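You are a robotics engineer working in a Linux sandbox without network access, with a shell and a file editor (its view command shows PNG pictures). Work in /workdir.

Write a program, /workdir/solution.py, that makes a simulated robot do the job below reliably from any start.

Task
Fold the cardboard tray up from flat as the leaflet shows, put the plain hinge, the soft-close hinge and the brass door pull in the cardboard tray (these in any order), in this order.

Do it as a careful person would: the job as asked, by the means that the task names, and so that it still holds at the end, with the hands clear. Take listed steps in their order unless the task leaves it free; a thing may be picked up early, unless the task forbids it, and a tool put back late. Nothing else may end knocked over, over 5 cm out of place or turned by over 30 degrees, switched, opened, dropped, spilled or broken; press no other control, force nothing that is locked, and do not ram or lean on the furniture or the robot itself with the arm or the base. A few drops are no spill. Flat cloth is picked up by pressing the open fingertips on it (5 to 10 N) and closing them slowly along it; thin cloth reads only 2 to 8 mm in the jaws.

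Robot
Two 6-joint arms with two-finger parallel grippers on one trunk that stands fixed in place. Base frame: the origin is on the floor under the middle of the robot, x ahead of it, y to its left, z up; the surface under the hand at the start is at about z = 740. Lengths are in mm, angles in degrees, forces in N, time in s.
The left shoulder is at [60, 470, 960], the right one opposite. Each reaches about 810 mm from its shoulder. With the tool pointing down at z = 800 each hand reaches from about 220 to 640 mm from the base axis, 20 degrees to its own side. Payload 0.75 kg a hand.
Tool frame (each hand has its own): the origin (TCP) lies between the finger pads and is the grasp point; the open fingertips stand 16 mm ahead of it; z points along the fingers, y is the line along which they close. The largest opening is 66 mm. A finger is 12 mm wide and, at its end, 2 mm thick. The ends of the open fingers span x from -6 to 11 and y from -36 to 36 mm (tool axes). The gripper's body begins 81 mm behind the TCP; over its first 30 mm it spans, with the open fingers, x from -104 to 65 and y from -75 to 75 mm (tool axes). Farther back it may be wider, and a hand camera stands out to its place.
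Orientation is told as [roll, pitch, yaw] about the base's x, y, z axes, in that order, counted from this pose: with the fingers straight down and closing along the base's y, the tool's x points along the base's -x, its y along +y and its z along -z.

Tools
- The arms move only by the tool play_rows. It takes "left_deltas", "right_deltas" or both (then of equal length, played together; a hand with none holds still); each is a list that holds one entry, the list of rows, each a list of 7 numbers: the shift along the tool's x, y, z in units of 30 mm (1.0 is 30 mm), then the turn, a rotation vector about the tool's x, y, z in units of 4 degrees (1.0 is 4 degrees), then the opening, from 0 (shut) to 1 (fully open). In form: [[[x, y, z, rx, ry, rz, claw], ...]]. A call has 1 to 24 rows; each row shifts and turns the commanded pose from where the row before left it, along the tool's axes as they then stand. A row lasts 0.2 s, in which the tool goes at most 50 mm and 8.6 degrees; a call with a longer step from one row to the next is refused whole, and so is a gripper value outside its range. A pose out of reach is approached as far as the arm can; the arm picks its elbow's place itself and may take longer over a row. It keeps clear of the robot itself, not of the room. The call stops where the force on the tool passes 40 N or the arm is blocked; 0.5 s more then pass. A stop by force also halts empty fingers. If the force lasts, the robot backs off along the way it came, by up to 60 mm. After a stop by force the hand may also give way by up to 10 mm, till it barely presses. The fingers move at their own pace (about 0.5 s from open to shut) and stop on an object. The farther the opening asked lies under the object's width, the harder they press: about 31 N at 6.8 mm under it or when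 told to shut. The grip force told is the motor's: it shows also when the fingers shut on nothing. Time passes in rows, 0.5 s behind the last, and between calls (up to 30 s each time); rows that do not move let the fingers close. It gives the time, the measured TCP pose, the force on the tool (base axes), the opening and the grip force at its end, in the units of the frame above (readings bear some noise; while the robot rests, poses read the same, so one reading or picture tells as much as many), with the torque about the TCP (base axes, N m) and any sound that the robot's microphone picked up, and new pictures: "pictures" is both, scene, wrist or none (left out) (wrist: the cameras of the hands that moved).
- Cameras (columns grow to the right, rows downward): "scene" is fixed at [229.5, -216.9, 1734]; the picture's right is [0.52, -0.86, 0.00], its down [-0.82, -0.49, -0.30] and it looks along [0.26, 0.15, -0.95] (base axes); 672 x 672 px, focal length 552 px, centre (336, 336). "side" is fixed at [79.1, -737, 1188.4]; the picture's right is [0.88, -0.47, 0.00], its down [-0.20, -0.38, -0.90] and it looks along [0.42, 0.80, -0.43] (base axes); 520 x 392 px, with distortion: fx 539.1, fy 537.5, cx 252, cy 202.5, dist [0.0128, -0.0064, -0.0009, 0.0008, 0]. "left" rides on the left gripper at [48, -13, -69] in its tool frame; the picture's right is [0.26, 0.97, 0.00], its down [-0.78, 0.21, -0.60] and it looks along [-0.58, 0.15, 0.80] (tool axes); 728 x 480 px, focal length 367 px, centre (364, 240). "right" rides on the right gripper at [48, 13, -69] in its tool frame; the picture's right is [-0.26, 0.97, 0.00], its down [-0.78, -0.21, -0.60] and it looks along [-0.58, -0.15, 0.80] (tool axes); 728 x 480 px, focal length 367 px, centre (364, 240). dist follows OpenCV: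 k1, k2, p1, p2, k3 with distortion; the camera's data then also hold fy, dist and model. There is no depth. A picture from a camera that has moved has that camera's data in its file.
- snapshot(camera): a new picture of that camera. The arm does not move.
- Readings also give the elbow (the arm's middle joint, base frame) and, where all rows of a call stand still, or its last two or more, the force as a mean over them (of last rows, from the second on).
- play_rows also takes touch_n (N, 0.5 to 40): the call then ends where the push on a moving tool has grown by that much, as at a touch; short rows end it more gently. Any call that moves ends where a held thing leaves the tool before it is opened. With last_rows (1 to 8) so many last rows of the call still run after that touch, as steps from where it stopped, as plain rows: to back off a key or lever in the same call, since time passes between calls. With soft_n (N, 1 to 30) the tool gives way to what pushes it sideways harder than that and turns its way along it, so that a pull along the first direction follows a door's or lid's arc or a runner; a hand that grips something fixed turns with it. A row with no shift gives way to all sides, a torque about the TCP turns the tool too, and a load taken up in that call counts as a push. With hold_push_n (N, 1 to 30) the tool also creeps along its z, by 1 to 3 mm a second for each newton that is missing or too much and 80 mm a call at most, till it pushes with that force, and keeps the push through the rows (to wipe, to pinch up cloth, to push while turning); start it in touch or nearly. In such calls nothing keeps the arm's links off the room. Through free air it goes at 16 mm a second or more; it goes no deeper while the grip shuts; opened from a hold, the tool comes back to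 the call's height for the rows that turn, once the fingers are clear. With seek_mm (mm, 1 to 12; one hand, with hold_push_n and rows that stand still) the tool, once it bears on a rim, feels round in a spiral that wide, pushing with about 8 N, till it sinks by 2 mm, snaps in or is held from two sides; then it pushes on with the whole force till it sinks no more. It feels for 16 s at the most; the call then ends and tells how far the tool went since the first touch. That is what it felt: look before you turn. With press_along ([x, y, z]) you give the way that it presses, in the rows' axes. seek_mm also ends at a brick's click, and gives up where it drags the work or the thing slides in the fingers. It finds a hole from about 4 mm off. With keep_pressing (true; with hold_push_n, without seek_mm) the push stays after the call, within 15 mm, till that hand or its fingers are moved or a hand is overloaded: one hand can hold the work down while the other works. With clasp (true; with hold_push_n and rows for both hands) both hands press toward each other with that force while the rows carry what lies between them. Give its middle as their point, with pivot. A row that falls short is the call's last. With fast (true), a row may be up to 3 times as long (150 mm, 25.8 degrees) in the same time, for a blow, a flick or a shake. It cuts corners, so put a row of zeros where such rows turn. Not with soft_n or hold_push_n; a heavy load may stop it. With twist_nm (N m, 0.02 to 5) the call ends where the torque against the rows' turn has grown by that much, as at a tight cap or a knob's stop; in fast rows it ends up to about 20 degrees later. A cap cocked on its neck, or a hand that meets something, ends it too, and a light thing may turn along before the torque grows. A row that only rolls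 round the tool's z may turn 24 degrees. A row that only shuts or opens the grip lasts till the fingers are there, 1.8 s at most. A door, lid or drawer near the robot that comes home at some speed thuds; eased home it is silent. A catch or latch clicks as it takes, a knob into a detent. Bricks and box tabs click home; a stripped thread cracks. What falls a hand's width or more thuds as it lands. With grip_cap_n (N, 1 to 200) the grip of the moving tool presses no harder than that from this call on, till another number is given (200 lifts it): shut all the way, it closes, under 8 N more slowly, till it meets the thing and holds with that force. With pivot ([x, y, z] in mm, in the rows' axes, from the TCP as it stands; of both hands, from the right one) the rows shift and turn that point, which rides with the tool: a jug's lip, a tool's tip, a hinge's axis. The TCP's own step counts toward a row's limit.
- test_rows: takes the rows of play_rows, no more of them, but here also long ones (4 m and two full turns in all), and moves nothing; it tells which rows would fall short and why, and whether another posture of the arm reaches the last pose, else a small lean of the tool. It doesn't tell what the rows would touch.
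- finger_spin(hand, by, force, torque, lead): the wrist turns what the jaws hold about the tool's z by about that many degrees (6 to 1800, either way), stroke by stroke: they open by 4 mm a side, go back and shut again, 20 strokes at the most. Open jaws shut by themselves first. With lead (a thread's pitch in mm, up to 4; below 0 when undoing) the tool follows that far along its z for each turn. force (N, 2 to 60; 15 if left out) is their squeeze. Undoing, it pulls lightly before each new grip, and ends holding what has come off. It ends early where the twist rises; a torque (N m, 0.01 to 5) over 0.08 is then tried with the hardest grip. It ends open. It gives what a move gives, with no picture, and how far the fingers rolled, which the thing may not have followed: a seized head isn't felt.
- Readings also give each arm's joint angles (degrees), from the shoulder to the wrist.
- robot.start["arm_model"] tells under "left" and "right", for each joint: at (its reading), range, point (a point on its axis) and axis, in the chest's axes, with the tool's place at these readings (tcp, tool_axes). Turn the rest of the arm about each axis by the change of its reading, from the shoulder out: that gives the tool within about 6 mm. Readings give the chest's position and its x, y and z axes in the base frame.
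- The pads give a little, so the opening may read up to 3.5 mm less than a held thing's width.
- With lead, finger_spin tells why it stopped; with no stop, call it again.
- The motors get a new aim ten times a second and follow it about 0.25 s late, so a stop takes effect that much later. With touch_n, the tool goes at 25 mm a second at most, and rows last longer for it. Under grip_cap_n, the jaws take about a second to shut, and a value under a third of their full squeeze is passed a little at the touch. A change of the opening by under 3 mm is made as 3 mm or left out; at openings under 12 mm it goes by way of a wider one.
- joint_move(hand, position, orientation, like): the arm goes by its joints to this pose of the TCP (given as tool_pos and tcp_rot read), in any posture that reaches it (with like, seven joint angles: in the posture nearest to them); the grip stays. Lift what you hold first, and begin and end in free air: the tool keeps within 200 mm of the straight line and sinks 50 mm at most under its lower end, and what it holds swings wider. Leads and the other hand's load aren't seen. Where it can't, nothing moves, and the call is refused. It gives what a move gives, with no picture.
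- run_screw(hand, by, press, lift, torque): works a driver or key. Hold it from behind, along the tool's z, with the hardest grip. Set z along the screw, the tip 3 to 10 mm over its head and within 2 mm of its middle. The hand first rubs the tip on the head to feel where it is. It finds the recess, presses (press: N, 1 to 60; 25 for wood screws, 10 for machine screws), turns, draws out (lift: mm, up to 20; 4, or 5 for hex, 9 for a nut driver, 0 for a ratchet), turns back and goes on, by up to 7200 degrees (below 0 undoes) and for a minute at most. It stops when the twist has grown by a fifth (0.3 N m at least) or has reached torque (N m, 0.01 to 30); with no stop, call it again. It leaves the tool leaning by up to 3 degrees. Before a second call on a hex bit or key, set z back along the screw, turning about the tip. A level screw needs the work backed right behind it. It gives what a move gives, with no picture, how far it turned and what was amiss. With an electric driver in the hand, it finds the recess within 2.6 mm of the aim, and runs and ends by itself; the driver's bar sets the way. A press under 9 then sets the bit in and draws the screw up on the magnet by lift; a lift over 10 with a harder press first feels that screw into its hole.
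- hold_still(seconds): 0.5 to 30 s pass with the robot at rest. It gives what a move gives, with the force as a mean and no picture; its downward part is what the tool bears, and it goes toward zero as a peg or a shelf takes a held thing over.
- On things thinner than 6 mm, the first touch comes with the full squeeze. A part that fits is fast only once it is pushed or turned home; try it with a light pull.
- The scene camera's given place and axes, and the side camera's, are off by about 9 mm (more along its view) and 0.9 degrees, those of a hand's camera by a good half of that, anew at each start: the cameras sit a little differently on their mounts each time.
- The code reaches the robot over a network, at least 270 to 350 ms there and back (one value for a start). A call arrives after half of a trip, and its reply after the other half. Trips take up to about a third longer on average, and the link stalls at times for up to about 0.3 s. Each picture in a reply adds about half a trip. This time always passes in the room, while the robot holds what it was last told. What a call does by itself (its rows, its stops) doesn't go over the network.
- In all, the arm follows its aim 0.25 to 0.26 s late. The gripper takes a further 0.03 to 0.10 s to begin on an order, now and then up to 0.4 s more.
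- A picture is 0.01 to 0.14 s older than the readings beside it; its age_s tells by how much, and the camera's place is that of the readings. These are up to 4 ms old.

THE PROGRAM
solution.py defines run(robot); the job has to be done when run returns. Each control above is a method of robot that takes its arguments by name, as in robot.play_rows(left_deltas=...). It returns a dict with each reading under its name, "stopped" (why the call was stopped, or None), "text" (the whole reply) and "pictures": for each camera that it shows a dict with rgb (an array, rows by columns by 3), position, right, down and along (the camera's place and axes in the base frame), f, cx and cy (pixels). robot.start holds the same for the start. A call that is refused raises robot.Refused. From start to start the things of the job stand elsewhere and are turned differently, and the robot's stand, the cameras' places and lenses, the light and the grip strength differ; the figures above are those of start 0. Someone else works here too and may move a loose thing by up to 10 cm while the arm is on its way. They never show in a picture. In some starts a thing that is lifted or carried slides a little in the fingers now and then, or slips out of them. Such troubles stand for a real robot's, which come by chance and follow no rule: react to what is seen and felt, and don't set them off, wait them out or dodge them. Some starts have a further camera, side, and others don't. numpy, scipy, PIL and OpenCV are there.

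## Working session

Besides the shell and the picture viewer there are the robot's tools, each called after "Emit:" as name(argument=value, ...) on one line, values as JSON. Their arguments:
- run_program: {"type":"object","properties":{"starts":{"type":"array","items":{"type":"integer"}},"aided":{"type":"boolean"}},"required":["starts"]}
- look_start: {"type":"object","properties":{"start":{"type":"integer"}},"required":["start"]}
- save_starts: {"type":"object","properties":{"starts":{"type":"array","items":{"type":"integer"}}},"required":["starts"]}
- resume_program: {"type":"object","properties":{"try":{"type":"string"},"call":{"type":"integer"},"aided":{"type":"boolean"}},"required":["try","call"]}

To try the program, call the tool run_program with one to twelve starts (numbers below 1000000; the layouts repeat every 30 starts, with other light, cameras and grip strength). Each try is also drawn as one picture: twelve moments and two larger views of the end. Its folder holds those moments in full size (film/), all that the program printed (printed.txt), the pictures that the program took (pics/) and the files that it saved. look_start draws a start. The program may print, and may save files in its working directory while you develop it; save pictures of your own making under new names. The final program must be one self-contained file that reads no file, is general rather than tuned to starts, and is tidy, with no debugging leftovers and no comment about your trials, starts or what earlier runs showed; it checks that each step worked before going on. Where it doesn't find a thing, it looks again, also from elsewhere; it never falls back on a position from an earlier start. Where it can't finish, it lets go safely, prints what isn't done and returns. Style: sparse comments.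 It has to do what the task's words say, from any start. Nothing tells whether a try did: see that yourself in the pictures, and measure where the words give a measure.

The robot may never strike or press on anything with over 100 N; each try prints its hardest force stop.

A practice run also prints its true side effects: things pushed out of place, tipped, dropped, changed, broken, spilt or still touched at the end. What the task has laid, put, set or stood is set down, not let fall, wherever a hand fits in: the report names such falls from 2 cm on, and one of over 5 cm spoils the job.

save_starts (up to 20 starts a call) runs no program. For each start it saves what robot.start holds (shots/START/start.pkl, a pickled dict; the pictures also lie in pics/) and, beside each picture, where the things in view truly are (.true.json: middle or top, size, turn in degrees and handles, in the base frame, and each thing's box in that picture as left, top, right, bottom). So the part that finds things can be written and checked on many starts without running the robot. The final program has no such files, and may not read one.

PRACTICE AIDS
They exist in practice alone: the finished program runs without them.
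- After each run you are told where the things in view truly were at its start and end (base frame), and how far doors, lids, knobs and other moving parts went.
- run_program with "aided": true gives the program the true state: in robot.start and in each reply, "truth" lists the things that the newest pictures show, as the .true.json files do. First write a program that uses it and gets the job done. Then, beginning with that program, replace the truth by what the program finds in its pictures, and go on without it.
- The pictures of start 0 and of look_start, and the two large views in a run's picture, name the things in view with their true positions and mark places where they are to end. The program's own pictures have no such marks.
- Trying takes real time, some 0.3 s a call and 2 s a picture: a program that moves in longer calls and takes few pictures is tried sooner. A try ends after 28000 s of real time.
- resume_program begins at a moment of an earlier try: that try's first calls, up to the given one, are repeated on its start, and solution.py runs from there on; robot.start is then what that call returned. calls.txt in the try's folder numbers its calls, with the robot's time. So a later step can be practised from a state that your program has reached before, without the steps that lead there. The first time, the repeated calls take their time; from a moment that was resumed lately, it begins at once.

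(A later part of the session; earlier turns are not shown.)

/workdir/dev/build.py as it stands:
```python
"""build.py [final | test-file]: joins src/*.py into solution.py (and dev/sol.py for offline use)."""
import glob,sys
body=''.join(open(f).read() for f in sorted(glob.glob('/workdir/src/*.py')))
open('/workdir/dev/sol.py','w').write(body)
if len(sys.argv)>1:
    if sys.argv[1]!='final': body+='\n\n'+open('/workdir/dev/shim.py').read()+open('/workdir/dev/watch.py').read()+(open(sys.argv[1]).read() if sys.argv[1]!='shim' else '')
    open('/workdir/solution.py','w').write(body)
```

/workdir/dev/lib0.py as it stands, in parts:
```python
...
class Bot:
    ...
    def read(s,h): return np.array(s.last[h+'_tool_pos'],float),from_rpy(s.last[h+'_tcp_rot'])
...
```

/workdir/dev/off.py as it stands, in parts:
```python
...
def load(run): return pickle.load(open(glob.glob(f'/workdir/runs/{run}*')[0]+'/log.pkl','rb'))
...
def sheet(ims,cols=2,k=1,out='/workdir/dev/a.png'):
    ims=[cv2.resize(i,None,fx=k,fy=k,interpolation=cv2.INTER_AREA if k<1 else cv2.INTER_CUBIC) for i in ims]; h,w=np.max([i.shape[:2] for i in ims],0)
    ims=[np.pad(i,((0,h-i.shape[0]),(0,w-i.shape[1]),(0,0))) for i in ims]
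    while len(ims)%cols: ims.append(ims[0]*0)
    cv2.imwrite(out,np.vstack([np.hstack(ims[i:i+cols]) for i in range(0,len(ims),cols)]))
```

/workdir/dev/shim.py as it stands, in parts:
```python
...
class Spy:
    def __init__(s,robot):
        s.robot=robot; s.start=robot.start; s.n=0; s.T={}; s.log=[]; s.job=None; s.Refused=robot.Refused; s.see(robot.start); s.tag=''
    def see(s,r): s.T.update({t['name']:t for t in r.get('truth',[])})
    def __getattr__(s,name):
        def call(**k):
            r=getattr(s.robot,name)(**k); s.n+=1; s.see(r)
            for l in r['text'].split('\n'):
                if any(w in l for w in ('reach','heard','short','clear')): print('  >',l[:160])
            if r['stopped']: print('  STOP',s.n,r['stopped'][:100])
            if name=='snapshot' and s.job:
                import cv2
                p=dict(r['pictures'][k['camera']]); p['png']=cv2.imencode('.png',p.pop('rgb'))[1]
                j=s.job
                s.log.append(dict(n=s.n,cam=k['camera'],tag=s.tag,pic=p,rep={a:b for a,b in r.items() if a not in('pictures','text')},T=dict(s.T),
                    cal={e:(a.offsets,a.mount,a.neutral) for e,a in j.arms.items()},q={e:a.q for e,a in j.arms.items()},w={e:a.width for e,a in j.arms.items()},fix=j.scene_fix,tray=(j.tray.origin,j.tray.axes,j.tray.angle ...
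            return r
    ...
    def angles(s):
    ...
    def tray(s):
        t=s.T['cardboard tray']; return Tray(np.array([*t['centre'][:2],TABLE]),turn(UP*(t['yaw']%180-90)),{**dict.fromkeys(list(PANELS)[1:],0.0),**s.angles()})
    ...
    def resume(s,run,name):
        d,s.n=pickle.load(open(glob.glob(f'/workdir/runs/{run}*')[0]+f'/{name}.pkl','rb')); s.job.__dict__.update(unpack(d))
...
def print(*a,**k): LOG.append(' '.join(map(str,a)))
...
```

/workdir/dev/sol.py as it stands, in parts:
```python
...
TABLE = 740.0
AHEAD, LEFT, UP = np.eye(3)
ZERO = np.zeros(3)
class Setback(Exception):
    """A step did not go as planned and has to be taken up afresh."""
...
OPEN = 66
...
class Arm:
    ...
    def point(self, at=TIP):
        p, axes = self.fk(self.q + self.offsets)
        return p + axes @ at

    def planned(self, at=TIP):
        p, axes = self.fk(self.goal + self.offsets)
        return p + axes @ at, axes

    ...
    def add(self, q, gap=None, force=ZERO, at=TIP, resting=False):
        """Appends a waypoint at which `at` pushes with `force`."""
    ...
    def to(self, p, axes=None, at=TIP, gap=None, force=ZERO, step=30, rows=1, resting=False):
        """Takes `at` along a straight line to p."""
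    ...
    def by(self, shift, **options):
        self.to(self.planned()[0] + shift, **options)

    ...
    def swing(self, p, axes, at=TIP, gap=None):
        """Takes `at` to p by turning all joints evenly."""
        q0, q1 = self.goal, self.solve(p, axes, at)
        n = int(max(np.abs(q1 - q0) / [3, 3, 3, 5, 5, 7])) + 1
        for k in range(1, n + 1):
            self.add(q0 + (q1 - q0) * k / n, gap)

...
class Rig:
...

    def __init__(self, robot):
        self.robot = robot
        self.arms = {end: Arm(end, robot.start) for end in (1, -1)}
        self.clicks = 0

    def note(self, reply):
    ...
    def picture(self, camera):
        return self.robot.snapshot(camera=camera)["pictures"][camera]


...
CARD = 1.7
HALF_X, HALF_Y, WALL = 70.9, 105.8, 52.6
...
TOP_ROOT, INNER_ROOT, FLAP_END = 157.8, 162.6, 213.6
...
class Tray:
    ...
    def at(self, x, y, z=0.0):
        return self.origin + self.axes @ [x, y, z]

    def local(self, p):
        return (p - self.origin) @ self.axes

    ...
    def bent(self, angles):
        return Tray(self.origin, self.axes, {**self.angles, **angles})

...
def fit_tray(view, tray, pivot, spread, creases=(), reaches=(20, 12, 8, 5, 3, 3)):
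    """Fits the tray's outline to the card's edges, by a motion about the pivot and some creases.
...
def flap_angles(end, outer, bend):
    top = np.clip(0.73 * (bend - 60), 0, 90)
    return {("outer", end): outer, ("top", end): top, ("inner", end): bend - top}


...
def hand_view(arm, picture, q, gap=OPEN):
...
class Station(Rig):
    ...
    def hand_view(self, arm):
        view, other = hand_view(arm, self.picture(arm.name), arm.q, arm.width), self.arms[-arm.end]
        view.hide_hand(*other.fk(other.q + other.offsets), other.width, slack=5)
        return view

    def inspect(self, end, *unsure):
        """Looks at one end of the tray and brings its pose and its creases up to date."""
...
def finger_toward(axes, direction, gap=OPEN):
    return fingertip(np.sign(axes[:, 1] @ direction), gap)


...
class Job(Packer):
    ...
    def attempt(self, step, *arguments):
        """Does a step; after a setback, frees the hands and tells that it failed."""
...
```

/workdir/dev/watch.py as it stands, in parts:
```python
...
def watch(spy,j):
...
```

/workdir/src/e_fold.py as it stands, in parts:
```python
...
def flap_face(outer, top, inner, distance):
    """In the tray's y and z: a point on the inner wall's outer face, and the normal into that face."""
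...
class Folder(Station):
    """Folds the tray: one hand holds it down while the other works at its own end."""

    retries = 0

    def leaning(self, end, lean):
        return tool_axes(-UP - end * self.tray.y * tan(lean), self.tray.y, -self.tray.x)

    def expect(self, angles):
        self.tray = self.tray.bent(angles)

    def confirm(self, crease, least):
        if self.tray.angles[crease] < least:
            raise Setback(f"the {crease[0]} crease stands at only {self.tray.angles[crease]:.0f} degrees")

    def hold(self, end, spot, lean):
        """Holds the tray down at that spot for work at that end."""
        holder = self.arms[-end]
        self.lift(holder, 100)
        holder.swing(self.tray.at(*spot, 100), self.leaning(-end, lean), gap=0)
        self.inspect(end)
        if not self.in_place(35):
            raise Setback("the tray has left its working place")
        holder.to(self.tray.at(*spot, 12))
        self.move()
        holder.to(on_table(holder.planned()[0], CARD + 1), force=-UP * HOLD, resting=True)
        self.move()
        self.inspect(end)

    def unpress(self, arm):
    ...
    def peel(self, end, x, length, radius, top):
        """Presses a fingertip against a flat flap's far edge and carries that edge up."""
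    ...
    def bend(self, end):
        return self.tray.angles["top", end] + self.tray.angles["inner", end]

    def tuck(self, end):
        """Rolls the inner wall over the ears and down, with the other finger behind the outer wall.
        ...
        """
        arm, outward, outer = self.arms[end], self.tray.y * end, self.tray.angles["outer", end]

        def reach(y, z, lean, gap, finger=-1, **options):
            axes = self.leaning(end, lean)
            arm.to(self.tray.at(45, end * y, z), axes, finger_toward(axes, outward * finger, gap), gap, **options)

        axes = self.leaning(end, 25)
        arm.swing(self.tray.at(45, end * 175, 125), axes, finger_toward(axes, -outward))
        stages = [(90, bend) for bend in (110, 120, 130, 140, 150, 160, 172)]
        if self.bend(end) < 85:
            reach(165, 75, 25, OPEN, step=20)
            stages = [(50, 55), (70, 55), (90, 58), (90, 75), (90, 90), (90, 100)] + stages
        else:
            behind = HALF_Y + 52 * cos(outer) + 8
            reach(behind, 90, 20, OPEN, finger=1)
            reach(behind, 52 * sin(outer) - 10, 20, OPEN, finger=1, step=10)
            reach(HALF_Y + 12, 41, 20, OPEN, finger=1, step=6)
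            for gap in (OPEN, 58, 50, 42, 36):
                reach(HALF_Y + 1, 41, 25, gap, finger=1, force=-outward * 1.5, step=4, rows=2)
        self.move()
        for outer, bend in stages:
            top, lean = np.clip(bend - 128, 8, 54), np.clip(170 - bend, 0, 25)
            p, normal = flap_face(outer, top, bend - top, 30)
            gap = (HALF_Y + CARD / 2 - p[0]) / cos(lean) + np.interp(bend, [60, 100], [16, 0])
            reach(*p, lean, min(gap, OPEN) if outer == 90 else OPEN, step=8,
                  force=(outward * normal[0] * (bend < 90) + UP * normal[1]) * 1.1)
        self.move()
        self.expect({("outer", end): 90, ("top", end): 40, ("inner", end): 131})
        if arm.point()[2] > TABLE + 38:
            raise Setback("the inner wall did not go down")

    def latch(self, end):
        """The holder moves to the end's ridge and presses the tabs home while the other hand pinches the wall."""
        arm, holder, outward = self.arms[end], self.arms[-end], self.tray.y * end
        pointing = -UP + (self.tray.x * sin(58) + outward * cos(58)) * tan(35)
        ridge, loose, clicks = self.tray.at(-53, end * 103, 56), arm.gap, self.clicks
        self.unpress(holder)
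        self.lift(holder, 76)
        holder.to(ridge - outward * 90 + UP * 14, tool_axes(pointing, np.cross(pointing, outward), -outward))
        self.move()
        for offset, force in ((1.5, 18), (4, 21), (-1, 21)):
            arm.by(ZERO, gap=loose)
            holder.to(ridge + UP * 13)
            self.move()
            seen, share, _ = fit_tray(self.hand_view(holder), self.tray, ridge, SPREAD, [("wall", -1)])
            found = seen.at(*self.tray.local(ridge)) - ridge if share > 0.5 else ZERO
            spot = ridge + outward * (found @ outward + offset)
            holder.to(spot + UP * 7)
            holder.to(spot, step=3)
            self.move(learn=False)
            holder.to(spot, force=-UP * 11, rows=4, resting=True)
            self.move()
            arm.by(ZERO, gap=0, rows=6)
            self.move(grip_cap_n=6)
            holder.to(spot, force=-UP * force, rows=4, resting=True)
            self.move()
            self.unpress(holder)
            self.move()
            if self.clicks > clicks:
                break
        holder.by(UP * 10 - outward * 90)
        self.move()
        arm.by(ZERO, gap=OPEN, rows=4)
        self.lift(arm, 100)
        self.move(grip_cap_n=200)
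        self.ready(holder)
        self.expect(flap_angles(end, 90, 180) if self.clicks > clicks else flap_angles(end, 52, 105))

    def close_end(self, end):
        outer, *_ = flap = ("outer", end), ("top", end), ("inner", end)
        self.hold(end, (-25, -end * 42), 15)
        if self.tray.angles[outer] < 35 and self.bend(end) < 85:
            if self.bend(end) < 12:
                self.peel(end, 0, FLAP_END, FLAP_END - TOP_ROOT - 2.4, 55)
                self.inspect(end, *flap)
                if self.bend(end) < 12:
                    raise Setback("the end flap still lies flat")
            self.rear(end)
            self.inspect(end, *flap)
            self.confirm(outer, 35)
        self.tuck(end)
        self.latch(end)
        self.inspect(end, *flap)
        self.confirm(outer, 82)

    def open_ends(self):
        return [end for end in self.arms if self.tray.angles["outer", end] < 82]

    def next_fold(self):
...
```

View /workdir/dev/a.png

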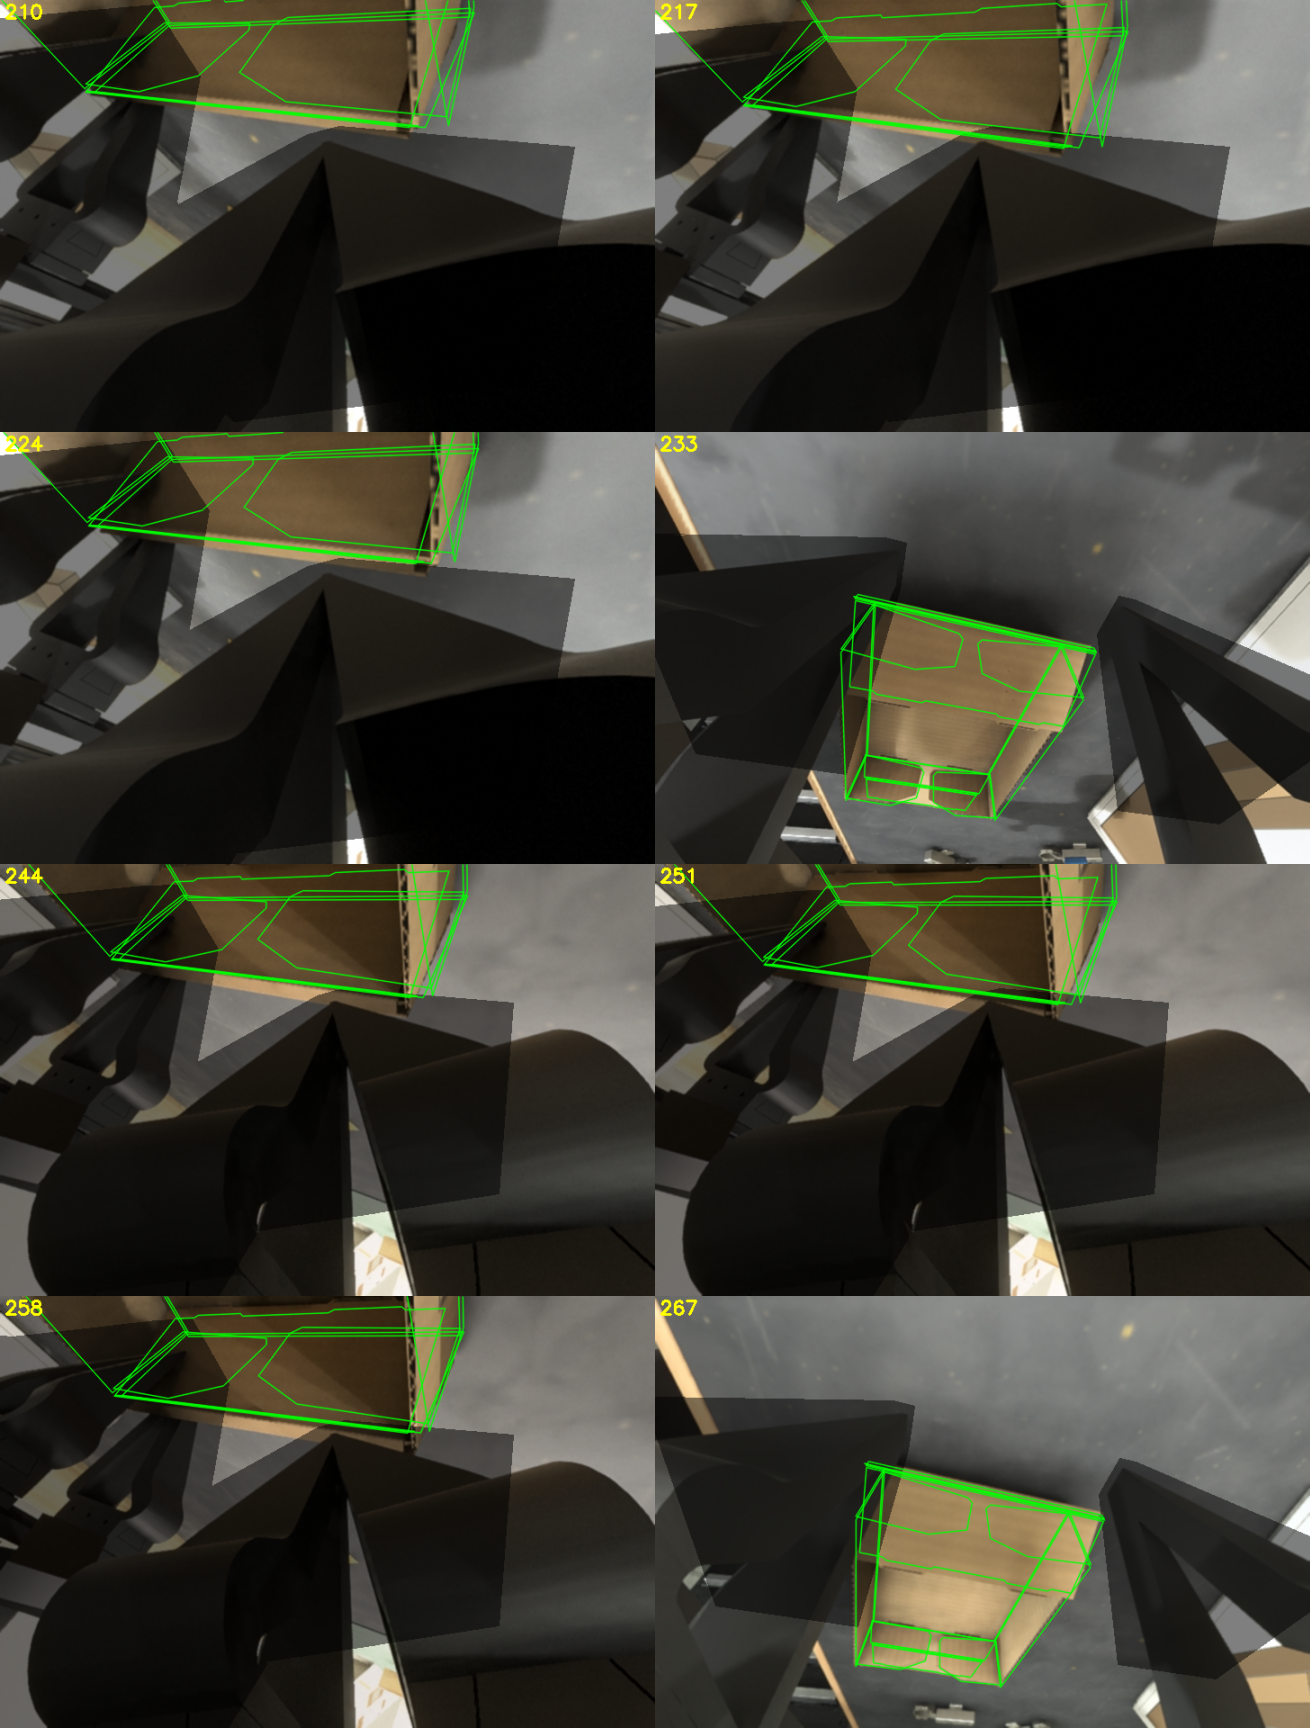

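```bash
cd /workdir/dev; cat > x8.py <<'E'
def state(spy,j,end,what):
    a=j.arms[end]; j.picture(a.name); A=spy.angles(); t=spy.tray(); L=lambda p:t.local(p)*[1,end,1]
    f=finger_toward(a.planned()[1],-j.tray.y*end,a.width)
    print('*',what,spy.n,[A[c,end] for c in('outer','top','inner')],'in',L(a.point(f)),'w',a.width,a.grip,'clicks',j.clicks)
def test(spy):
    j=spy.job=Job(spy); spy.resume('068_start146','m183'); watch(spy,j); end=1
    lt=j.latch
    def latch(end):
        arm=j.arms[end]; outward=j.tray.y*end; axes=arm.planned()[1]; loose=arm.gap; top=arm.planned()[0]
        state(spy,j,end,'tucked')
        def reach(z,gap,**o): arm.to(j.tray.at(40,end*(HALF_Y+CARD/2),z),axes,finger_toward(axes,outward,gap),gap,**o)
        for z,gap in ((26,13),(22,15),(18,17),(14,19),(11,20)): reach(z,gap)
        j.move(learn=False); state(spy,j,end,'deep')
        for gap in (17,14,11,8): reach(11,gap)
        j.move(learn=False); state(spy,j,end,'closing')
        arm.by(ZERO,gap=0,rows=5); j.move(learn=False); state(spy,j,end,'pinched')
        arm.by(ZERO,gap=loose,rows=3); j.move(learn=False); state(spy,j,end,'loose')
        arm.to(top,step=6); j.move(learn=False); state(spy,j,end,'up')
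        mv=j.move
        def move(**k): mv(**k); state(spy,j,end,'-')
        j.move=move; lt(end); j.move=mv
    j.latch=latch
    j.attempt(j.close_end,1)
E
python3 build.py x8.py
```

```text
(no output)
```

Emit:
resume_program(try="068_start146", call=183, aided=true)

```text
start 146: the program ran to its end; ended at 649 s after 56 calls; force stops 0; side effects: none; picture: runs/069_start146/film.png
truly, at the start (base frame, mm): cardboard tray middle [368.0, -124.0, 741.0], turned 100.0 degrees; plain hinge middle [417.0, -429.0, 750.0], turned 133.0 degrees; cardboard tray inside top [364.0, -125.0, 742.0], turned 100.0 degrees; soft-close hinge middle [616.0, -349.0, 754.0], turned 18.0 degrees; brass door pull middle [561.0, 311.0, 754.0], turned 139.0 degrees; cardboard tray right outer wall middle [346.0, 6.0, 741.0], turned to 0.0 degrees (shut 90.0, open 0.0); cardboard tray right wall top middle [341.0, 34.0, 741.0], turned to 0.0 degrees (shut 90.0, open 0.0); cardboard tray left back ear middle [296.0, -273.0, 741.0], turned to 0.0 degrees (shut 90.0, open 0.0); cardboard tray right inner wall middle [337.0, 61.0, 741.0], turned to 0.0 degrees (shut 90.0, open 0.0); cardboard tray left inner wall middle [399.0, -310.0, 741.0], turned to 0.0 degrees (shut 90.0, open 0.0); cardboard tray left wall top middle [394.0, -282.0, 741.0], turned to 0.0 degrees (shut 90.0, open 0.0); cardboard tray left outer wall middle [390.0, -254.0, 741.0], turned to 0.0 degrees (shut 90.0, open 0.0); cardboard tray right front ear middle [440.0, 25.0, 741.0], turned to 0.0 degrees (shut 90.0, open 0.0); cardboard tray right back ear middle [251.0, -7.0, 741.0], turned to 0.0 degrees (shut 90.0, open 0.0); cardboard tray front wall middle [464.0, -108.0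, 741.0], turned to 0.0 degrees (shut 90.0, open 0.0); cardboard tray back wall middle [272.0, -140.0, 741.0], turned to 0.0 degrees (shut 90.0, open 0.0)
truly, at the end (base frame, mm): cardboard tray middle [408.0, -2.0, 741.0], turned 80.0 degrees; plain hinge middle [417.0, -429.0, 750.0], turned 133.0 degrees; cardboard tray inside top [404.0, -2.0, 742.0], turned 80.0 degrees; soft-close hinge middle [616.0, -349.0, 754.0], turned 18.0 degrees; brass door pull middle [561.0, 311.0, 754.0], turned 139.0 degrees; cardboard tray right wall top middle [425.0, 100.0, 793.0], turned to 87.6 degrees (shut 90.0, open 0.0); cardboard tray left inner wall middle [376.0, -188.0, 742.0], turned to 0.3 degrees (shut 90.0, open 0.0); cardboard tray left wall top middle [381.0, -161.0, 741.0], turned to 1.0 degrees (shut 90.0, open 0.0); cardboard tray right outer wall middle [425.0, 102.0, 767.0], turned to 89.4 degrees (shut 90.0, open 0.0); cardboard tray right back ear middle [384.0, 107.0, 767.0], turned to 89.6 degrees (shut 90.0, open 0.0); cardboard tray right inner wall middle [424.0, 97.0, 768.0], turned to 91.6 degrees (shut 90.0, open 0.0); cardboard tray left back ear middle [351.0, -96.0, 767.0], turned to 93.2 degrees (shut 90.0, open 0.0); cardboard tray left outer wall middle [386.0, -133.0, 741.0], turned to -0.1 degrees (shut 90.0, open 0.0); cardboard tray left front ear middle [431.0, -110.0, 767.0], turned to 92.2 degrees (shut 90.0, open 0.0); cardboard tray right front ear middle [465.0, 93.0, 767.0], turned to 89.6 degrees (shut 90.0, open 0.0); cardboard tray back wall middle [336.0, 10.0, 767.0], turned to 86.7 degrees (shut 90.0, open 0.0)
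truly, parts that move: cardboard tray right outer wall turns from 90 (shut) to 0 (open) degrees: 0 at the start, -0.2 to 91.7 on the way, 89.4 at the end; cardboard tray right wall top turns from 90 (shut) to 0 (open) degrees: 0 at the start, -0.1 to 93 on the way, 87.6 at the end; cardboard tray left back ear turns from 90 (shut) to 0 (open) degrees: 0 at the start, -14.9 to 157.5 on the way, 93.2 at the end; cardboard tray right inner wall turns from 90 (shut) to 0 (open) degrees: 0 at the start, 0 to 121.7 on the way, 91.6 at the end; cardboard tray left inner wall turns from 90 (shut) to 0 (open) degrees: 0 at the start, 0 to 0.4 on the way, 0.3 at the end; cardboard tray left wall top turns from 90 (shut) to 0 (open) degrees: 0 at the start, -0.1 to 1.9 on the way, 1 at the end; cardboard tray left outer wall turns from 90 (shut) to 0 (open) degrees: 0 at the start, -0.1 to 1.7 on the way, -0.1 at the end; cardboard tray right front ear turns from 90 (shut) to 0 (open) degrees: 0 at the start, -9 to 153.1 on the way, 89.6 at the end
* tucked 207 [90.0, 56.8, 118.3] in [45.8 98.9 32.8] w 8.5 0.8 clicks 0
* deep 209 [89.5, 54.8, 106.6] in [41.6 86.5 14.1] w 20.4 1.9 clicks 0
* closing 211 [90.1, 61.9, 117.2] in [36.  95.9  6. ] w 14.6 0.3 clicks 0
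* pinched 213 [90.1, 62.5, 117.5] in [ 35.6 100.    6.1] w 5.1 32.7 clicks 0
* loose 215 [90.1, 61.6, 117.0] in [35.9 98.4  5.6] w 8.5 0.0 clicks 0
* up 217 [90.1, 57.8, 118.8] in [39.1 97.7 18.7] w 8.6 0.7 clicks 0
* - 220 [90.0, 57.8, 118.2] in [41.3 97.7 23. ] w 8.5 0.9 clicks 0
* - 222 [90.0, 57.8, 118.2] in [40.1 98.4 23.9] w 8.5 0.8 clicks 0
* - 225 [90.0, 58.0, 118.2] in [39.7 97.9 24.9] w 8.6 1.0 clicks 0
* - 227 [90.5, 73.2, 104.1] in [39.7 98.  25.4] w 8.5 0.8 clicks 0
* - 229 [90.5, 76.2, 104.1] in [39.7 99.7 26.3] w 6.0 8.1 clicks 0
* - 231 [90.5, 87.9, 92.6] in [ 40.1 100.5  26.6] w 6.0 7.6 clicks 2
* - 233 [89.8, 88.9, 91.6] in [ 40.  100.2  27. ] w 6.0 7.8 clicks 2
* - 235 [89.5, 88.9, 91.6] in [ 38.9 100.9  27.5] w 6.0 8.0 clicks 2
* - 237 [89.4, 87.6, 91.6] in [37.5 71.1 95.5] w 66.0 0.1 clicks 2
```

```bash
cd /workdir/runs; grep -v "left the tool" 069*/log.txt | cut -c1-170
```

```text
look+1 185 s0.95 [-1.6 -0.2  0.2] 0.1 w-85/86 w+84/85 e-+93/94 e++93/91
look+1 188 s0.98 [-1.8 -0.4  0.2] 0.1 w-83/86 w+83/85 e-+93/94 e++93/91
look+1 196 s0.98 [-1.6 -0.   0.2] 0.0 w-83/86 w+84/85 e-+93/94 e++92/91 i+14/13
look+1 203 s0.93 [-0.5  1.   0. ] 0.1 w-83/86 w+82/85 e-+93/91 e++92/89 o+47/49 t+8/52 i+63/17
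* tucked 207 [90.0, 56.8, 118.3] in [45.8 98.9 32.8] w 8.5 0.8 clicks 0
* deep 209 [89.5, 54.8, 106.6] in [41.6 86.5 14.1] w 20.4 1.9 clicks 0
* closing 211 [90.1, 61.9, 117.2] in [36.  95.9  6. ] w 14.6 0.3 clicks 0
* pinched 213 [90.1, 62.5, 117.5] in [ 35.6 100.    6.1] w 5.1 32.7 clicks 0
* loose 215 [90.1, 61.6, 117.0] in [35.9 98.4  5.6] w 8.5 0.0 clicks 0
* up 217 [90.1, 57.8, 118.8] in [39.1 97.7 18.7] w 8.6 0.7 clicks 0
* - 220 [90.0, 57.8, 118.2] in [41.3 97.7 23. ] w 8.5 0.9 clicks 0
* - 222 [90.0, 57.8, 118.2] in [40.1 98.4 23.9] w 8.5 0.8 clicks 0
* - 225 [90.0, 58.0, 118.2] in [39.7 97.9 24.9] w 8.6 1.0 clicks 0
* - 227 [90.5, 73.2, 104.1] in [39.7 98.  25.4] w 8.5 0.8 clicks 0
* - 229 [90.5, 76.2, 104.1] in [39.7 99.7 26.3] w 6.0 8.1 clicks 0
  > heard: click, click
* - 231 [90.5, 87.9, 92.6] in [ 40.1 100.5  26.6] w 6.0 7.6 clicks 2
* - 233 [89.8, 88.9, 91.6] in [ 40.  100.2  27. ] w 6.0 7.8 clicks 2
* - 235 [89.5, 88.9, 91.6] in [ 38.9 100.9  27.5] w 6.0 8.0 clicks 2
* - 237 [89.4, 87.6, 91.6] in [37.5 71.1 95.5] w 66.0 0.1 clicks 2
look+1 239 s0.98 [-1.1 -0.  -0.1] 0.0 w-86/87 w+86/87 e-+93/90 e++92/90 o+90/89 t+88/88 i+92/92
== m239 close_end(1,) True
```

```bash
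cd /workdir/dev; for r in 068_start1{31,28,41,44,21,20,46} 059_start{5,17,20} 057_start{13,15,21,24}; do python3 - $r <<'E'
import sys
from o21 import *
out=[]
for l in load(sys.argv[1]):
    if isinstance(l['tag'],tuple) and len(l['tag'])==2 and len(l['tag'][1])==3 and l['n']<480:
        e=l['tag'][0]; A=angles(l['T']); exp=l['tray'][2]
        if exp['outer',e]<51 and exp['inner',e]<62: out.append(f"{e:+d}:"+'/'.join(f"{A.get((c,e),-99):.0f}" for c in('outer','top','inner')))
print(sys.argv[1],*out)
E
done; sed -n '/^look+1 2[0-9][0-9]/,/^== m33/p' ../runs/068_start131/log.txt | grep -v "left the tool\|stock\|locate" | cut -c1-140 | tail -22
```

```text
068_start131 +1:0/0/23 +1:34/1/63 +1:34/-2/51 +1:34/-2/50 -1:0/-0/20 -1:44/2/63
068_start128 +1:0/0/21 +1:50/2/64 -1:0/0/20 -1:38/1/61
068_start141 +1:0/0/20 +1:48/4/65 -1:0/0/19 -1:49/2/68
068_start144 +1:0/0/22 +1:45/2/67 -1:0/0/21 -1:49/2/64
068_start121 +1:0/0/22 +1:47/2/64 -1:0/0/20 -1:49/2/66
068_start120 +1:0/2/14 +1:50/52/17 -1:0/2/17 -1:46/14/58
068_start146 +1:0/2/14 +1:48/52/17 -1:0/2/15 -1:50/51/18
059_start5 +1:0/0/23 +1:47/2/65 -1:0/-0/19 -1:50/2/64
059_start17 +1:0/0/22 +1:47/2/68 -1:0/0/21 -1:49/2/63
059_start20 +1:0/0/23 +1:47/2/65 -1:0/0/19 -1:49/2/66
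057_start13 +1:0/2/20 +1:50/4/62 -1:0/0/20 -1:50/2/65
057_start15 +1:0/1/18 +1:49/8/60 -1:0/0/19 -1:50/3/62
057_start21 +1:0/0/22 +1:49/2/65 -1:0/0/20 -1:49/2/65
057_start24 +1:0/0/23 +1:48/2/65 -1:0/0/20 -1:50/2/64
look+1 266 s0.98 [ 1.2 -2.9 -0.1] 0.0 w-86/85 w+83/86 e-+93/92 e++94/93 o+34/0 i+61/0
look+1 273 s0.92 [-0.4 -2.8 -0.2] 0.2 w-84/85 w+84/86 e-+93/92 e++94/93 o+30/0 t+45/1 i+77/0
close_end: the outer crease stands at only 30 degrees
== m274 close_end(1,) False
look+1 278 s0.88 [  0.7 -10.   -1.2] -0.0 w-86/85 w+85/86 e-+93/92 e++94/93 o+40/0 i+42/0
look-1 280 s0.89 [-0.3 -3.2  0.4] 0.3 w-83/85 w+82/86 e--93/90 e+-93/93 o-1/35 t--3/-1 i-1/51
== m280 look_over() True
== m282 make_room() True
look+1 284 s0.91 [ 2.4 -4.1 -0.4] -0.0 w-88/85 w+82/86 e-+93/92 e++94/93 o+35/0 t+5/1 i+46/0
look+1 287 s0.97 [ 1.5 -3.8 -0.1] 0.1 w-86/85 w+83/86 e-+93/92 e++94/93 o+34/0 t+6/1 i+47/0
look+1 294 s0.99 [ 1.8 -2.3  0.1] 0.2 w-85/85 w+82/86 e-+93/92 e++94/93 o+33/0 t+-4/1 i+55/0
close_end: the outer crease stands at only 33 degrees
== m295 close_end(1,) False
look+1 299 s0.93 [ 3.2 -3.7 -0.2] 0.2 w-87/85 w+82/86 e-+93/92 e++94/92 o+35/0 i+51/0
look-1 301 s0.92 [-1.  -2.4 -0.6] 0.5 w-85/85 w+83/86 e--93/90 e+-93/92 o--1/35 t--2/-1 i-3/50
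== m301 look_over() True
== m311 make_room() True
look+1 313 s0.92 [ 2.2 -3.3 -0.1] 0.2 w-87/85 w+82/86 e-+93/92 e++95/92 o+36/-0 i+51/0
look+1 316 s0.98 [ 1.8 -2.8 -0.1] 0.2 w-86/85 w+83/86 e-+93/92 e++95/92 o+35/0 i+51/0
  > heard: click, click
look+1 334 s0.92 [ 2.  -3.1  0.3] 0.7 w-86/87 w+86/87 e-+93/92 e++95/92 o+90/0 t+88/1 i+92/0
== m334 close_end(1,) True
```

```bash
cd /workdir/runs; grep -B7 -A6 "STOP 92" 068_start144/log.txt | cut -c1-150; sed -n '84,96p' 068_start144/calls.txt; echo; grep -B6 -A8 "raise_wall: the" 068_start128/log.txt | cut -c1-150
```

```text
  stock 68 p(476,346,122)e(-2,-2,0)z14 h(440,-372,128)e(-1,-2,-1)z10 h(722,-202,42)e(0,-1,1)z14
locate 76 s0.88 [404.4   1.3] -7.2 e[-0.6 -1.7]
  stock 76 p(478,344,122)e(0,-4,0)z14 h(440,-372,128)e(-1,-2,-1)z10 h(722,-202,42)e(0,-1,1)z14
== m76 make_room() True
look+1 78 s0.98 [-0.2  1.8  0.5] -0.2 
look+1 81 s0.97 [-0.4  1.9  0.5] -0.2 
look+1 89 s0.99 [0.8 1.6 0.5] -0.0 e-+17/18
  STOP 92 stopped in row 4 (left hand): the force on the tool passed its limit at 41 N (the readings are from 
start_wall: stopped in row 4 (left hand): the force on the tool passed its limit at 41 N (the readings are from after the stop)
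== m93 start_wall(-1, 1) False
locate 96 s0.87 [402.9  -7. ] -6.7 e[-1.1 -2. ]
look+1 98 s0.98 [ 2.1  2.1 -0.2] 0.3 e-+17/18
look-1 100 s0.98 [ 0.5  2.2 -0.5] 0.5 
== m100 look_over() True
84 191.4 s play_rows
85 197.1 s play_rows
86 201.9 s play_rows
87 203.8 s play_rows
88 207.8 s play_rows
89 208.2 s snapshot
90 214.2 s play_rows
91 216.0 s play_rows
92 217.9 s play_rows
93 221.4 s play_rows
94 227.1 s play_rows
95 228.1 s play_rows
96 228.5 s snapshot

look-1 124 s0.98 [-3.   0.6  0.4] -0.1 w-23/21 w+28/28 e+-19/20
look-1 128 s0.98 [-4.1  1.1  0.7] 0.0 w-23/21 w+20/20 e+-7/7
== m130 start_wall(1, -1) True
look+1 132 s0.97 [-3.9  1.9  0.3] 0.3 w-24/21 w+21/20 e-+7/8
look+1 135 s0.94 [-4.   1.9  0.4] 0.2 w-24/21 w+21/20 e-+6/8
look+1 140 s0.87 [-4.5  1.6  0.8] 0.4 w-71/88 w+20/20 e-+6/-2
raise_wall: the wall crease stands at only 71 degrees
== m141 raise_wall(-1, 1) False
locate 143 s0.71 [402.1  -5.2] -8.6 e[ 4.1 -2.2]
look+1 145 s0.84 [-5.6  1.5  0.4] -0.6 w-81/87 w+21/21 e-+-0/-2
look-1 147 s0.94 [-2.4  2.1  0.3] -0.5 w-86/87 w+22/21 e--0/-10 e+-6/8
== m147 look_over() True
locate 149 s0.91 [401.8  -5.2] -8.6 e[ 3.8 -2.2]
  stock 149 p(398,350,2)e(4,-3,2)z14 h(398,-390,96)e(1,-1,0)z10 h(618,-288,126)e(4,-5,-2)z14
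== m149 make_room() True
```

```bash
cd /workdir; cp -r src dev/src_068; python3 - <<'E'
p='src/e_fold.py'; s=open(p).read()
def rep(a,b):
    global s
    assert s.count(a)==1,a
    s=s.replace(a,b)
rep('''    retries = 0

''','''    def __init__(self, robot):
        super().__init__(robot)
        self.retries, self.latched = 0, set()

''')
rep('''        arm.swing(self.tray.at(45, end * 175, 125), axes, finger_toward(axes, -outward))
        stages = [(90, bend) for bend in (110, 120, 130, 140, 150, 160, 172)]
        if self.bend(end) < 85:
            reach(165, 75, 25, OPEN, step=20)
''','''        arm.swing(self.tray.at(43, end * 180, 125), axes, finger_toward(axes, -outward))
        stages = [(90, bend) for bend in (110, 120, 130, 140, 150, 160, 172)]
        if self.bend(end) < 85:
            reach(180, 65, 25, OPEN, step=20)
''')
rep("arm.to(self.tray.at(45, end * y, z), axes,","arm.to(self.tray.at(43, end * y, z), axes,")
rep('''            p, normal = flap_face(outer, top, bend - top, 30)
''','''            p, normal = flap_face(outer, top, bend - top, np.interp(bend, [140, 160], [30, 40]))
''')
rep('''        self.move()
        self.expect({("outer", end): 90, ("top", end): 40, ("inner", end): 131})
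        if arm.point()[2] > TABLE + 38:
            raise Setback("the inner wall did not go down")
''','''        self.expect(flap_angles(end, 50, 105))
        self.move()
        if arm.point()[2] > TABLE + 36:
            raise Setback("the inner wall did not go down")
        # A full squeeze brings tabs that drag on the floor up to their slots.
        loose = arm.gap
        arm.by(ZERO, gap=0, rows=6)
        arm.by(ZERO, gap=loose, rows=2)
        arm.by(UP * 15, step=5)
        self.move(learn=False)
''')
rep('''        ridge, loose, clicks = self.tray.at(-53, end * 103, 56), arm.gap, self.clicks
''','''        ridge, loose = self.tray.at(-53, end * 103, 56), arm.gap
        pinched = self.tray.bent({("outer", end): 90, ("top", end): 55, ("inner", end): 119})
''')
rep('''        for offset, force in ((1.5, 18), (4, 21), (-1, 21)):
            arm.by(ZERO, gap=loose)
''','''        for offset, force in ((1.5, 18), (4, 21), (-1, 21)):
            if self.clicks:
                break
            arm.by(ZERO, gap=loose)
''')
rep("fit_tray(self.hand_view(holder), self.tray, ridge,","fit_tray(self.hand_view(holder), pinched, ridge,")
rep('''            if self.clicks > clicks:
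                break
''','')
rep('''        self.expect(flap_angles(end, 90, 180) if self.clicks > clicks else flap_angles(end, 52, 105))
''','')
rep('''        if self.tray.angles[outer] < 35 and self.bend(end) < 85:''','''        if self.tray.angles[outer] < 25 and self.bend(end) < 85:''')
rep('''            if self.bend(end) < 12:
                self.peel(end, 0, FLAP_END, FLAP_END - TOP_ROOT - 2.4, 55)
                self.inspect(end, *flap)
                if self.bend(end) < 12:''','''            if self.bend(end) < 10:
                self.peel(end, 0, FLAP_END, FLAP_END - TOP_ROOT - 2.4, 55)
                self.inspect(end, *flap)
                if self.bend(end) < 10:''')
rep('''            self.confirm(outer, 35)
        self.tuck(end)
        self.latch(end)
        self.inspect(end, *flap)
        self.confirm(outer, 82)

    def open_ends(self):
        return [end for end in self.arms if self.tray.angles["outer", end] < 82]
''','''            self.confirm(outer, 25)
        self.clicks = 0
        self.tuck(end)
        self.latch(end)
        if self.clicks or self.retries > 6:
            self.latched.add(end)
            self.expect(flap_angles(end, 90, 180))
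        self.inspect(end, *flap)
        if end in self.open_ends():
            raise Setback("the tabs did not go home")

    def open_ends(self):
        return [end for end in self.arms if end not in self.latched or self.tray.angles["outer", end] < 82]
''')
open(p,'w').write(s)
p='dev/shim.py'; s=open(p).read()
rep("            r=getattr(s.robot,name)(**k); s.n+=1; s.see(r)\n","            if s.n>650: raise RuntimeError('call cap')\n            r=getattr(s.robot,name)(**k); s.n+=1; s.see(r)\n")
open(p,'w').write(s)
E
cd dev; cat > x8.py <<'E'
def state(spy,j,end,what):
    a=j.arms[end]; j.picture(a.name); A=spy.angles(); t=spy.tray(); L=lambda p:t.local(p)*[1,end,1]
    f=finger_toward(a.planned()[1],-j.tray.y*end,a.width)
    print('  *',what,spy.n,[A[c,end] for c in('outer','top','inner')],'in',L(a.point(f)),'w',a.width,a.grip,'clicks',j.clicks)
def traced(spy,j,name):
    f=getattr(j,name)
    def g(end):
        mv=j.move
        def move(**k): mv(**k); state(spy,j,end,name)
        j.move=move
        try: f(end)
        finally: j.move=mv
    setattr(j,name,g)
def test(spy):
    j=spy.job=Job(spy); spy.resume('068_start146','m183'); watch(spy,j); traced(spy,j,'tuck'); traced(spy,j,'latch')
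    j.attempt(j.close_end,1); j.attempt(j.close_end,-1)
E
python3 build.py x8.py
```

```text
(no output)
```

Emit:
resume_program(try="068_start146", call=183, aided=true)

```text
start 146: the program ran to its end; ended at 828 s after 153 calls; force stops 0; side effects: none; picture: runs/070_start146/film.png
truly, at the start (base frame, mm): cardboard tray middle [368.0, -124.0, 741.0], turned 100.0 degrees; plain hinge middle [417.0, -429.0, 750.0], turned 133.0 degrees; cardboard tray inside top [364.0, -125.0, 742.0], turned 100.0 degrees; soft-close hinge middle [616.0, -349.0, 754.0], turned 18.0 degrees; brass door pull middle [561.0, 311.0, 754.0], turned 139.0 degrees; cardboard tray right outer wall middle [346.0, 6.0, 741.0], turned to 0.0 degrees (shut 90.0, open 0.0); cardboard tray right wall top middle [341.0, 34.0, 741.0], turned to 0.0 degrees (shut 90.0, open 0.0); cardboard tray left back ear middle [296.0, -273.0, 741.0], turned to 0.0 degrees (shut 90.0, open 0.0); cardboard tray right inner wall middle [337.0, 61.0, 741.0], turned to 0.0 degrees (shut 90.0, open 0.0); cardboard tray left inner wall middle [399.0, -310.0, 741.0], turned to 0.0 degrees (shut 90.0, open 0.0); cardboard tray left wall top middle [394.0, -282.0, 741.0], turned to 0.0 degrees (shut 90.0, open 0.0); cardboard tray left outer wall middle [390.0, -254.0, 741.0], turned to 0.0 degrees (shut 90.0, open 0.0); cardboard tray right front ear middle [440.0, 25.0, 741.0], turned to 0.0 degrees (shut 90.0, open 0.0); cardboard tray right back ear middle [251.0, -7.0, 741.0], turned to 0.0 degrees (shut 90.0, open 0.0); cardboard tray front wall middle [464.0, -108.0, 741.0], turned to 0.0 degrees (shut 90.0, open 0.0); cardboard tray back wall middle [272.0, -140.0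, 741.0], turned to 0.0 degrees (shut 90.0, open 0.0)
truly, at the end (base frame, mm): cardboard tray middle [400.0, 2.0, 741.0], turned 83.0 degrees; plain hinge middle [417.0, -429.0, 750.0], turned 133.0 degrees; cardboard tray inside top [396.0, 3.0, 742.0], turned 83.0 degrees; soft-close hinge middle [616.0, -349.0, 754.0], turned 18.0 degrees; brass door pull middle [561.0, 311.0, 754.0], turned 139.0 degrees; cardboard tray right wall top middle [418.0, 140.0, 783.0], turned to 53.9 degrees (shut 90.0, open 0.0); cardboard tray right inner wall middle [415.0, 116.0, 793.0], turned to 58.4 degrees (shut 90.0, open 0.0); cardboard tray left wall top middle [386.0, -101.0, 793.0], turned to 81.9 degrees (shut 90.0, open 0.0); cardboard tray right outer wall middle [416.0, 124.0, 761.0], turned to 48.9 degrees (shut 90.0, open 0.0); cardboard tray right front ear middle [455.0, 101.0, 768.0], turned to 87.1 degrees (shut 90.0, open 0.0); cardboard tray left outer wall middle [386.0, -103.0, 767.0], turned to 89.5 degrees (shut 90.0, open 0.0); cardboard tray right back ear middle [373.0, 110.0, 768.0], turned to 89.3 degrees (shut 90.0, open 0.0); cardboard tray left inner wall middle [387.0, -98.0, 768.0], turned to 97.3 degrees (shut 90.0, open 0.0); cardboard tray left front ear middle [428.0, -106.0, 768.0], turned to 89.6 degrees (shut 90.0, open 0.0); cardboard tray left back ear middle [346.0, -95.0, 768.0], turned to 89.6 degrees (shut 90.0, open 0.0); cardboard tray back wall middle [328.0, 12.0, 767.0], turned to 86.1 degrees (shut 90.0, open 0.0)
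truly, parts that move: cardboard tray right outer wall turns from 90 (shut) to 0 (open) degrees: 0 at the start, 0 to 90.5 on the way, 48.9 at the end; cardboard tray right wall top turns from 90 (shut) to 0 (open) degrees: 0 at the start, 0 to 100.9 on the way, 53.9 at the end; cardboard tray left back ear turns from 90 (shut) to 0 (open) degrees: 0 at the start, 0 to 93.4 on the way, 89.6 at the end; cardboard tray right inner wall turns from 90 (shut) to 0 (open) degrees: 0 at the start, 0 to 113.5 on the way, 58.4 at the end; cardboard tray left inner wall turns from 90 (shut) to 0 (open) degrees: 0 at the start, 0 to 106.9 on the way, 97.3 at the end; cardboard tray left wall top turns from 90 (shut) to 0 (open) degrees: 0 at the start, 0 to 103.1 on the way, 81.9 at the end; cardboard tray left outer wall turns from 90 (shut) to 0 (open) degrees: 0 at the start, 0 to 90.5 on the way, 89.5 at the end; cardboard tray right front ear turns from 90 (shut) to 0 (open) degrees: 0 at the start, 0 to 90.9 on the way, 87.1 at the end
close_end: the tabs did not go home
```

```bash
cd /workdir/runs; grep -v "left the tool" 070*/log.txt | cut -c1-170
```

```text
look+1 185 s0.96 [-1.5 -0.3  0.2] 0.1 w-85/86 w+84/85 e-+93/94 e++93/91
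look+1 188 s0.99 [-2.   0.4  0.3] 0.1 w-83/86 w+84/85 e-+93/94 e++93/91
look+1 196 s0.98 [-1.4 -0.8 -0.1] 0.1 w-83/86 w+84/85 e-+93/94 e++93/91 t+2/2 i+14/14
look+1 203 s0.91 [-0.7  0.8 -0. ] 0.5 w-83/86 w+82/85 e-+93/92 e++93/89 o+48/50 t+8/52 i+63/17
  * tuck 205 [49.8, 52.1, 17.3] in [ 40.7 180.   64.6] w 66.0 0.1 clicks 0
  * tuck 208 [89.2, 100.1, 62.9] in [47.9 91.5 23.6] w 14.7 20.7 clicks 0
  * tuck 210 [89.1, 83.4, 86.1] in [48.3 95.3 25.1] w 11.7 8.3 clicks 0
  * latch 213 [89.1, 78.8, 91.5] in [48.1 95.5 31.1] w 11.1 0.9 clicks 0
  * latch 215 [89.1, 78.8, 91.5] in [48.2 95.5 31.4] w 11.1 1.1 clicks 0
  * latch 218 [89.1, 81.1, 89.5] in [48.9 96.  31.6] w 11.1 1.4 clicks 0
  * latch 220 [89.1, 82.3, 88.3] in [48.9 96.  31.9] w 11.1 1.3 clicks 0
  * latch 222 [89.5, 81.4, 89.2] in [49.  96.2 31.2] w 10.5 4.4 clicks 0
  * latch 224 [89.4, 81.6, 89.1] in [48.9 96.2 31.4] w 10.5 4.8 clicks 0
  * latch 226 [89.1, 81.9, 89.0] in [48.8 96.3 31.6] w 10.5 4.8 clicks 0
  * latch 228 [89.1, 81.4, 89.4] in [45.3 96.3 30.1] w 10.8 1.2 clicks 0
  * latch 231 [89.1, 81.4, 89.2] in [44.5 95.6 31. ] w 10.8 1.2 clicks 0
  * latch 233 [89.5, 81.1, 89.7] in [44.4 96.4 31.6] w 10.7 0.8 clicks 0
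  * latch 235 [89.5, 79.6, 92.0] in [44.3 97.  32.1] w 9.4 13.6 clicks 0
  * latch 237 [90.5, 77.2, 94.4] in [44.1 96.4 32.6] w 9.4 12.4 clicks 0
  * latch 239 [90.0, 66.5, 113.5] in [ 44.3 101.2  33.3] w 5.5 19.8 clicks 0
  * latch 241 [89.3, 75.8, 98.6] in [45.3 95.  33.7] w 13.5 0.1 clicks 0
  * latch 244 [89.3, 75.7, 98.6] in [45.5 96.4 34.4] w 10.1 0.1 clicks 0
  * latch 246 [89.3, 76.9, 97.2] in [46.  96.6 34.8] w 10.1 0.0 clicks 0
  * latch 248 [89.3, 76.9, 97.3] in [47.2 97.8 35. ] w 7.9 12.2 clicks 0
  * latch 250 [90.1, 75.4, 98.7] in [45.5 98.2 35.1] w 7.8 11.3 clicks 0
  * latch 252 [90.1, 74.4, 100.8] in [45.2 99.3 35.2] w 7.5 10.9 clicks 0
  * latch 254 [89.8, 72.2, 108.0] in [ 46.1 100.6  35.5] w 5.9 8.0 clicks 0
  * latch 256 [51.6, 53.8, 58.3] in [46.4 69.  90.4] w 66.0 0.0 clicks 0
look+1 258 s0.96 [-2.5  0.1 -0.1] -0.5 w-86/86 w+82/85 e-+93/90 e++93/87 o+51/52 t+35/54 i+74/58
close_end: the tabs did not go home
== m259 close_end(1,) False
look-1 261 s0.92 [-0.4  0.2 -0.1] -0.7 w-84/86 w+83/85 e--93/92 e+-93/91
look-1 264 s0.96 [-0.5  0.2 -0.4] -0.7 w-84/86 w+84/85 e--93/92 e+-94/91
look-1 272 s0.95 [-0.9  0.  -0.6] -0.5 w-84/86 w+84/85 e--93/92 e+-94/91 i-13/14
look-1 279 s0.94 [ 0.5 -1.2  0. ] -0.7 w-85/86 w+82/85 e--93/91 e+-94/89 o-47/48 t-7/47 i-62/21
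  * tuck 281 [48.2, 46.8, 20.6] in [ 40.1 181.6  63.8] w 66.0 0.1 clicks 0
  * tuck 284 [90.4, 102.9, 57.7] in [45.2 89.  22.1] w 16.0 27.6 clicks 0
  * tuck 286 [89.1, 84.3, 84.8] in [44.2 94.6 24.2] w 12.0 9.3 clicks 0
  * latch 290 [89.2, 76.6, 95.1] in [44.8 95.5 31.1] w 10.8 0.9 clicks 0
  * latch 292 [89.2, 76.7, 94.9] in [45.2 94.8 31.9] w 10.8 0.8 clicks 0
  * latch 295 [89.2, 78.3, 93.5] in [42.8 96.2 32.9] w 10.8 0.6 clicks 0
  * latch 297 [89.8, 77.8, 94.6] in [42.6 96.2 33.3] w 10.7 0.8 clicks 0
  * latch 299 [90.3, 73.5, 106.8] in [42.7 99.7 33.9] w 6.0 8.1 clicks 0
  * latch 301 [90.5, 73.3, 106.9] in [ 42.2 100.5  34.4] w 6.0 8.2 clicks 0
  * latch 303 [89.7, 74.3, 106.0] in [ 43.1 100.4  34.8] w 6.0 7.7 clicks 0
  * latch 305 [89.6, 73.5, 105.3] in [41.6 98.6 33.9] w 11.1 0.0 clicks 0
  * latch 308 [89.6, 73.5, 105.3] in [41.6 98.8 34.1] w 11.1 0.0 clicks 0
  * latch 310 [89.6, 73.7, 104.0] in [42.4 98.4 34.3] w 11.1 0.0 clicks 0
  * latch 312 [89.7, 74.3, 103.8] in [43.7 98.6 33. ] w 8.1 7.1 clicks 0
  * latch 314 [90.5, 75.4, 104.9] in [43.2 98.4 32.7] w 7.7 5.7 clicks 0
  * latch 316 [89.6, 78.1, 102.3] in [ 42.2 100.3  33. ] w 7.4 4.2 clicks 0
  * latch 318 [89.5, 78.9, 100.2] in [43.3 99.  33.6] w 10.4 0.1 clicks 0
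  * latch 321 [89.5, 78.9, 100.2] in [43.5 98.7 34. ] w 10.4 0.1 clicks 0
  * latch 323 [89.5, 80.6, 98.5] in [43.6 99.1 34.4] w 10.4 0.1 clicks 0
  * latch 325 [89.6, 81.5, 98.9] in [44.  99.8 34.7] w 7.4 8.6 clicks 0
  * latch 327 [90.5, 80.9, 99.5] in [44.7 98.3 34.9] w 7.8 7.3 clicks 0
  * latch 329 [89.6, 81.8, 98.6] in [45.  99.3 35.2] w 7.4 6.4 clicks 0
  * latch 331 [89.6, 82.2, 98.2] in [ 44.2 100.6  35.4] w 6.2 4.5 clicks 0
  * latch 333 [89.5, 81.9, 97.3] in [41.5 75.7 88.5] w 66.0 0.1 clicks 0
look-1 335 s0.89 [-0.  -0.9  0.6] -0.9 w-83/86 w+83/85 e--93/90 e+-94/90 o-88/90 t-14/82 i-65/97
close_end: the tabs did not go home
== m336 close_end(-1,) False
```

```bash
cd /workdir/dev; cat > o22.py <<'E'
import sys; from off import *
ims=[]
for a in sys.argv[1:]:
    r,ns=a.split(':'); ns=list(map(int,ns.split(',')))
    for l in load(r):
        if l['n'] in ns:
            im=np.clip(255*(pic(l)['rgb'][...,::-1]/255.)**0.7,0,255).astype('u1').copy(); cv2.putText(im,f"{r} {l['n']}",(5,20),0,0.7,(0,255,255),2); ims.append(im)
sheet(ims,2,0.9)
E
python3 o22.py 069:227,231 070:297,301,314,327
```

```text
(no output)
```

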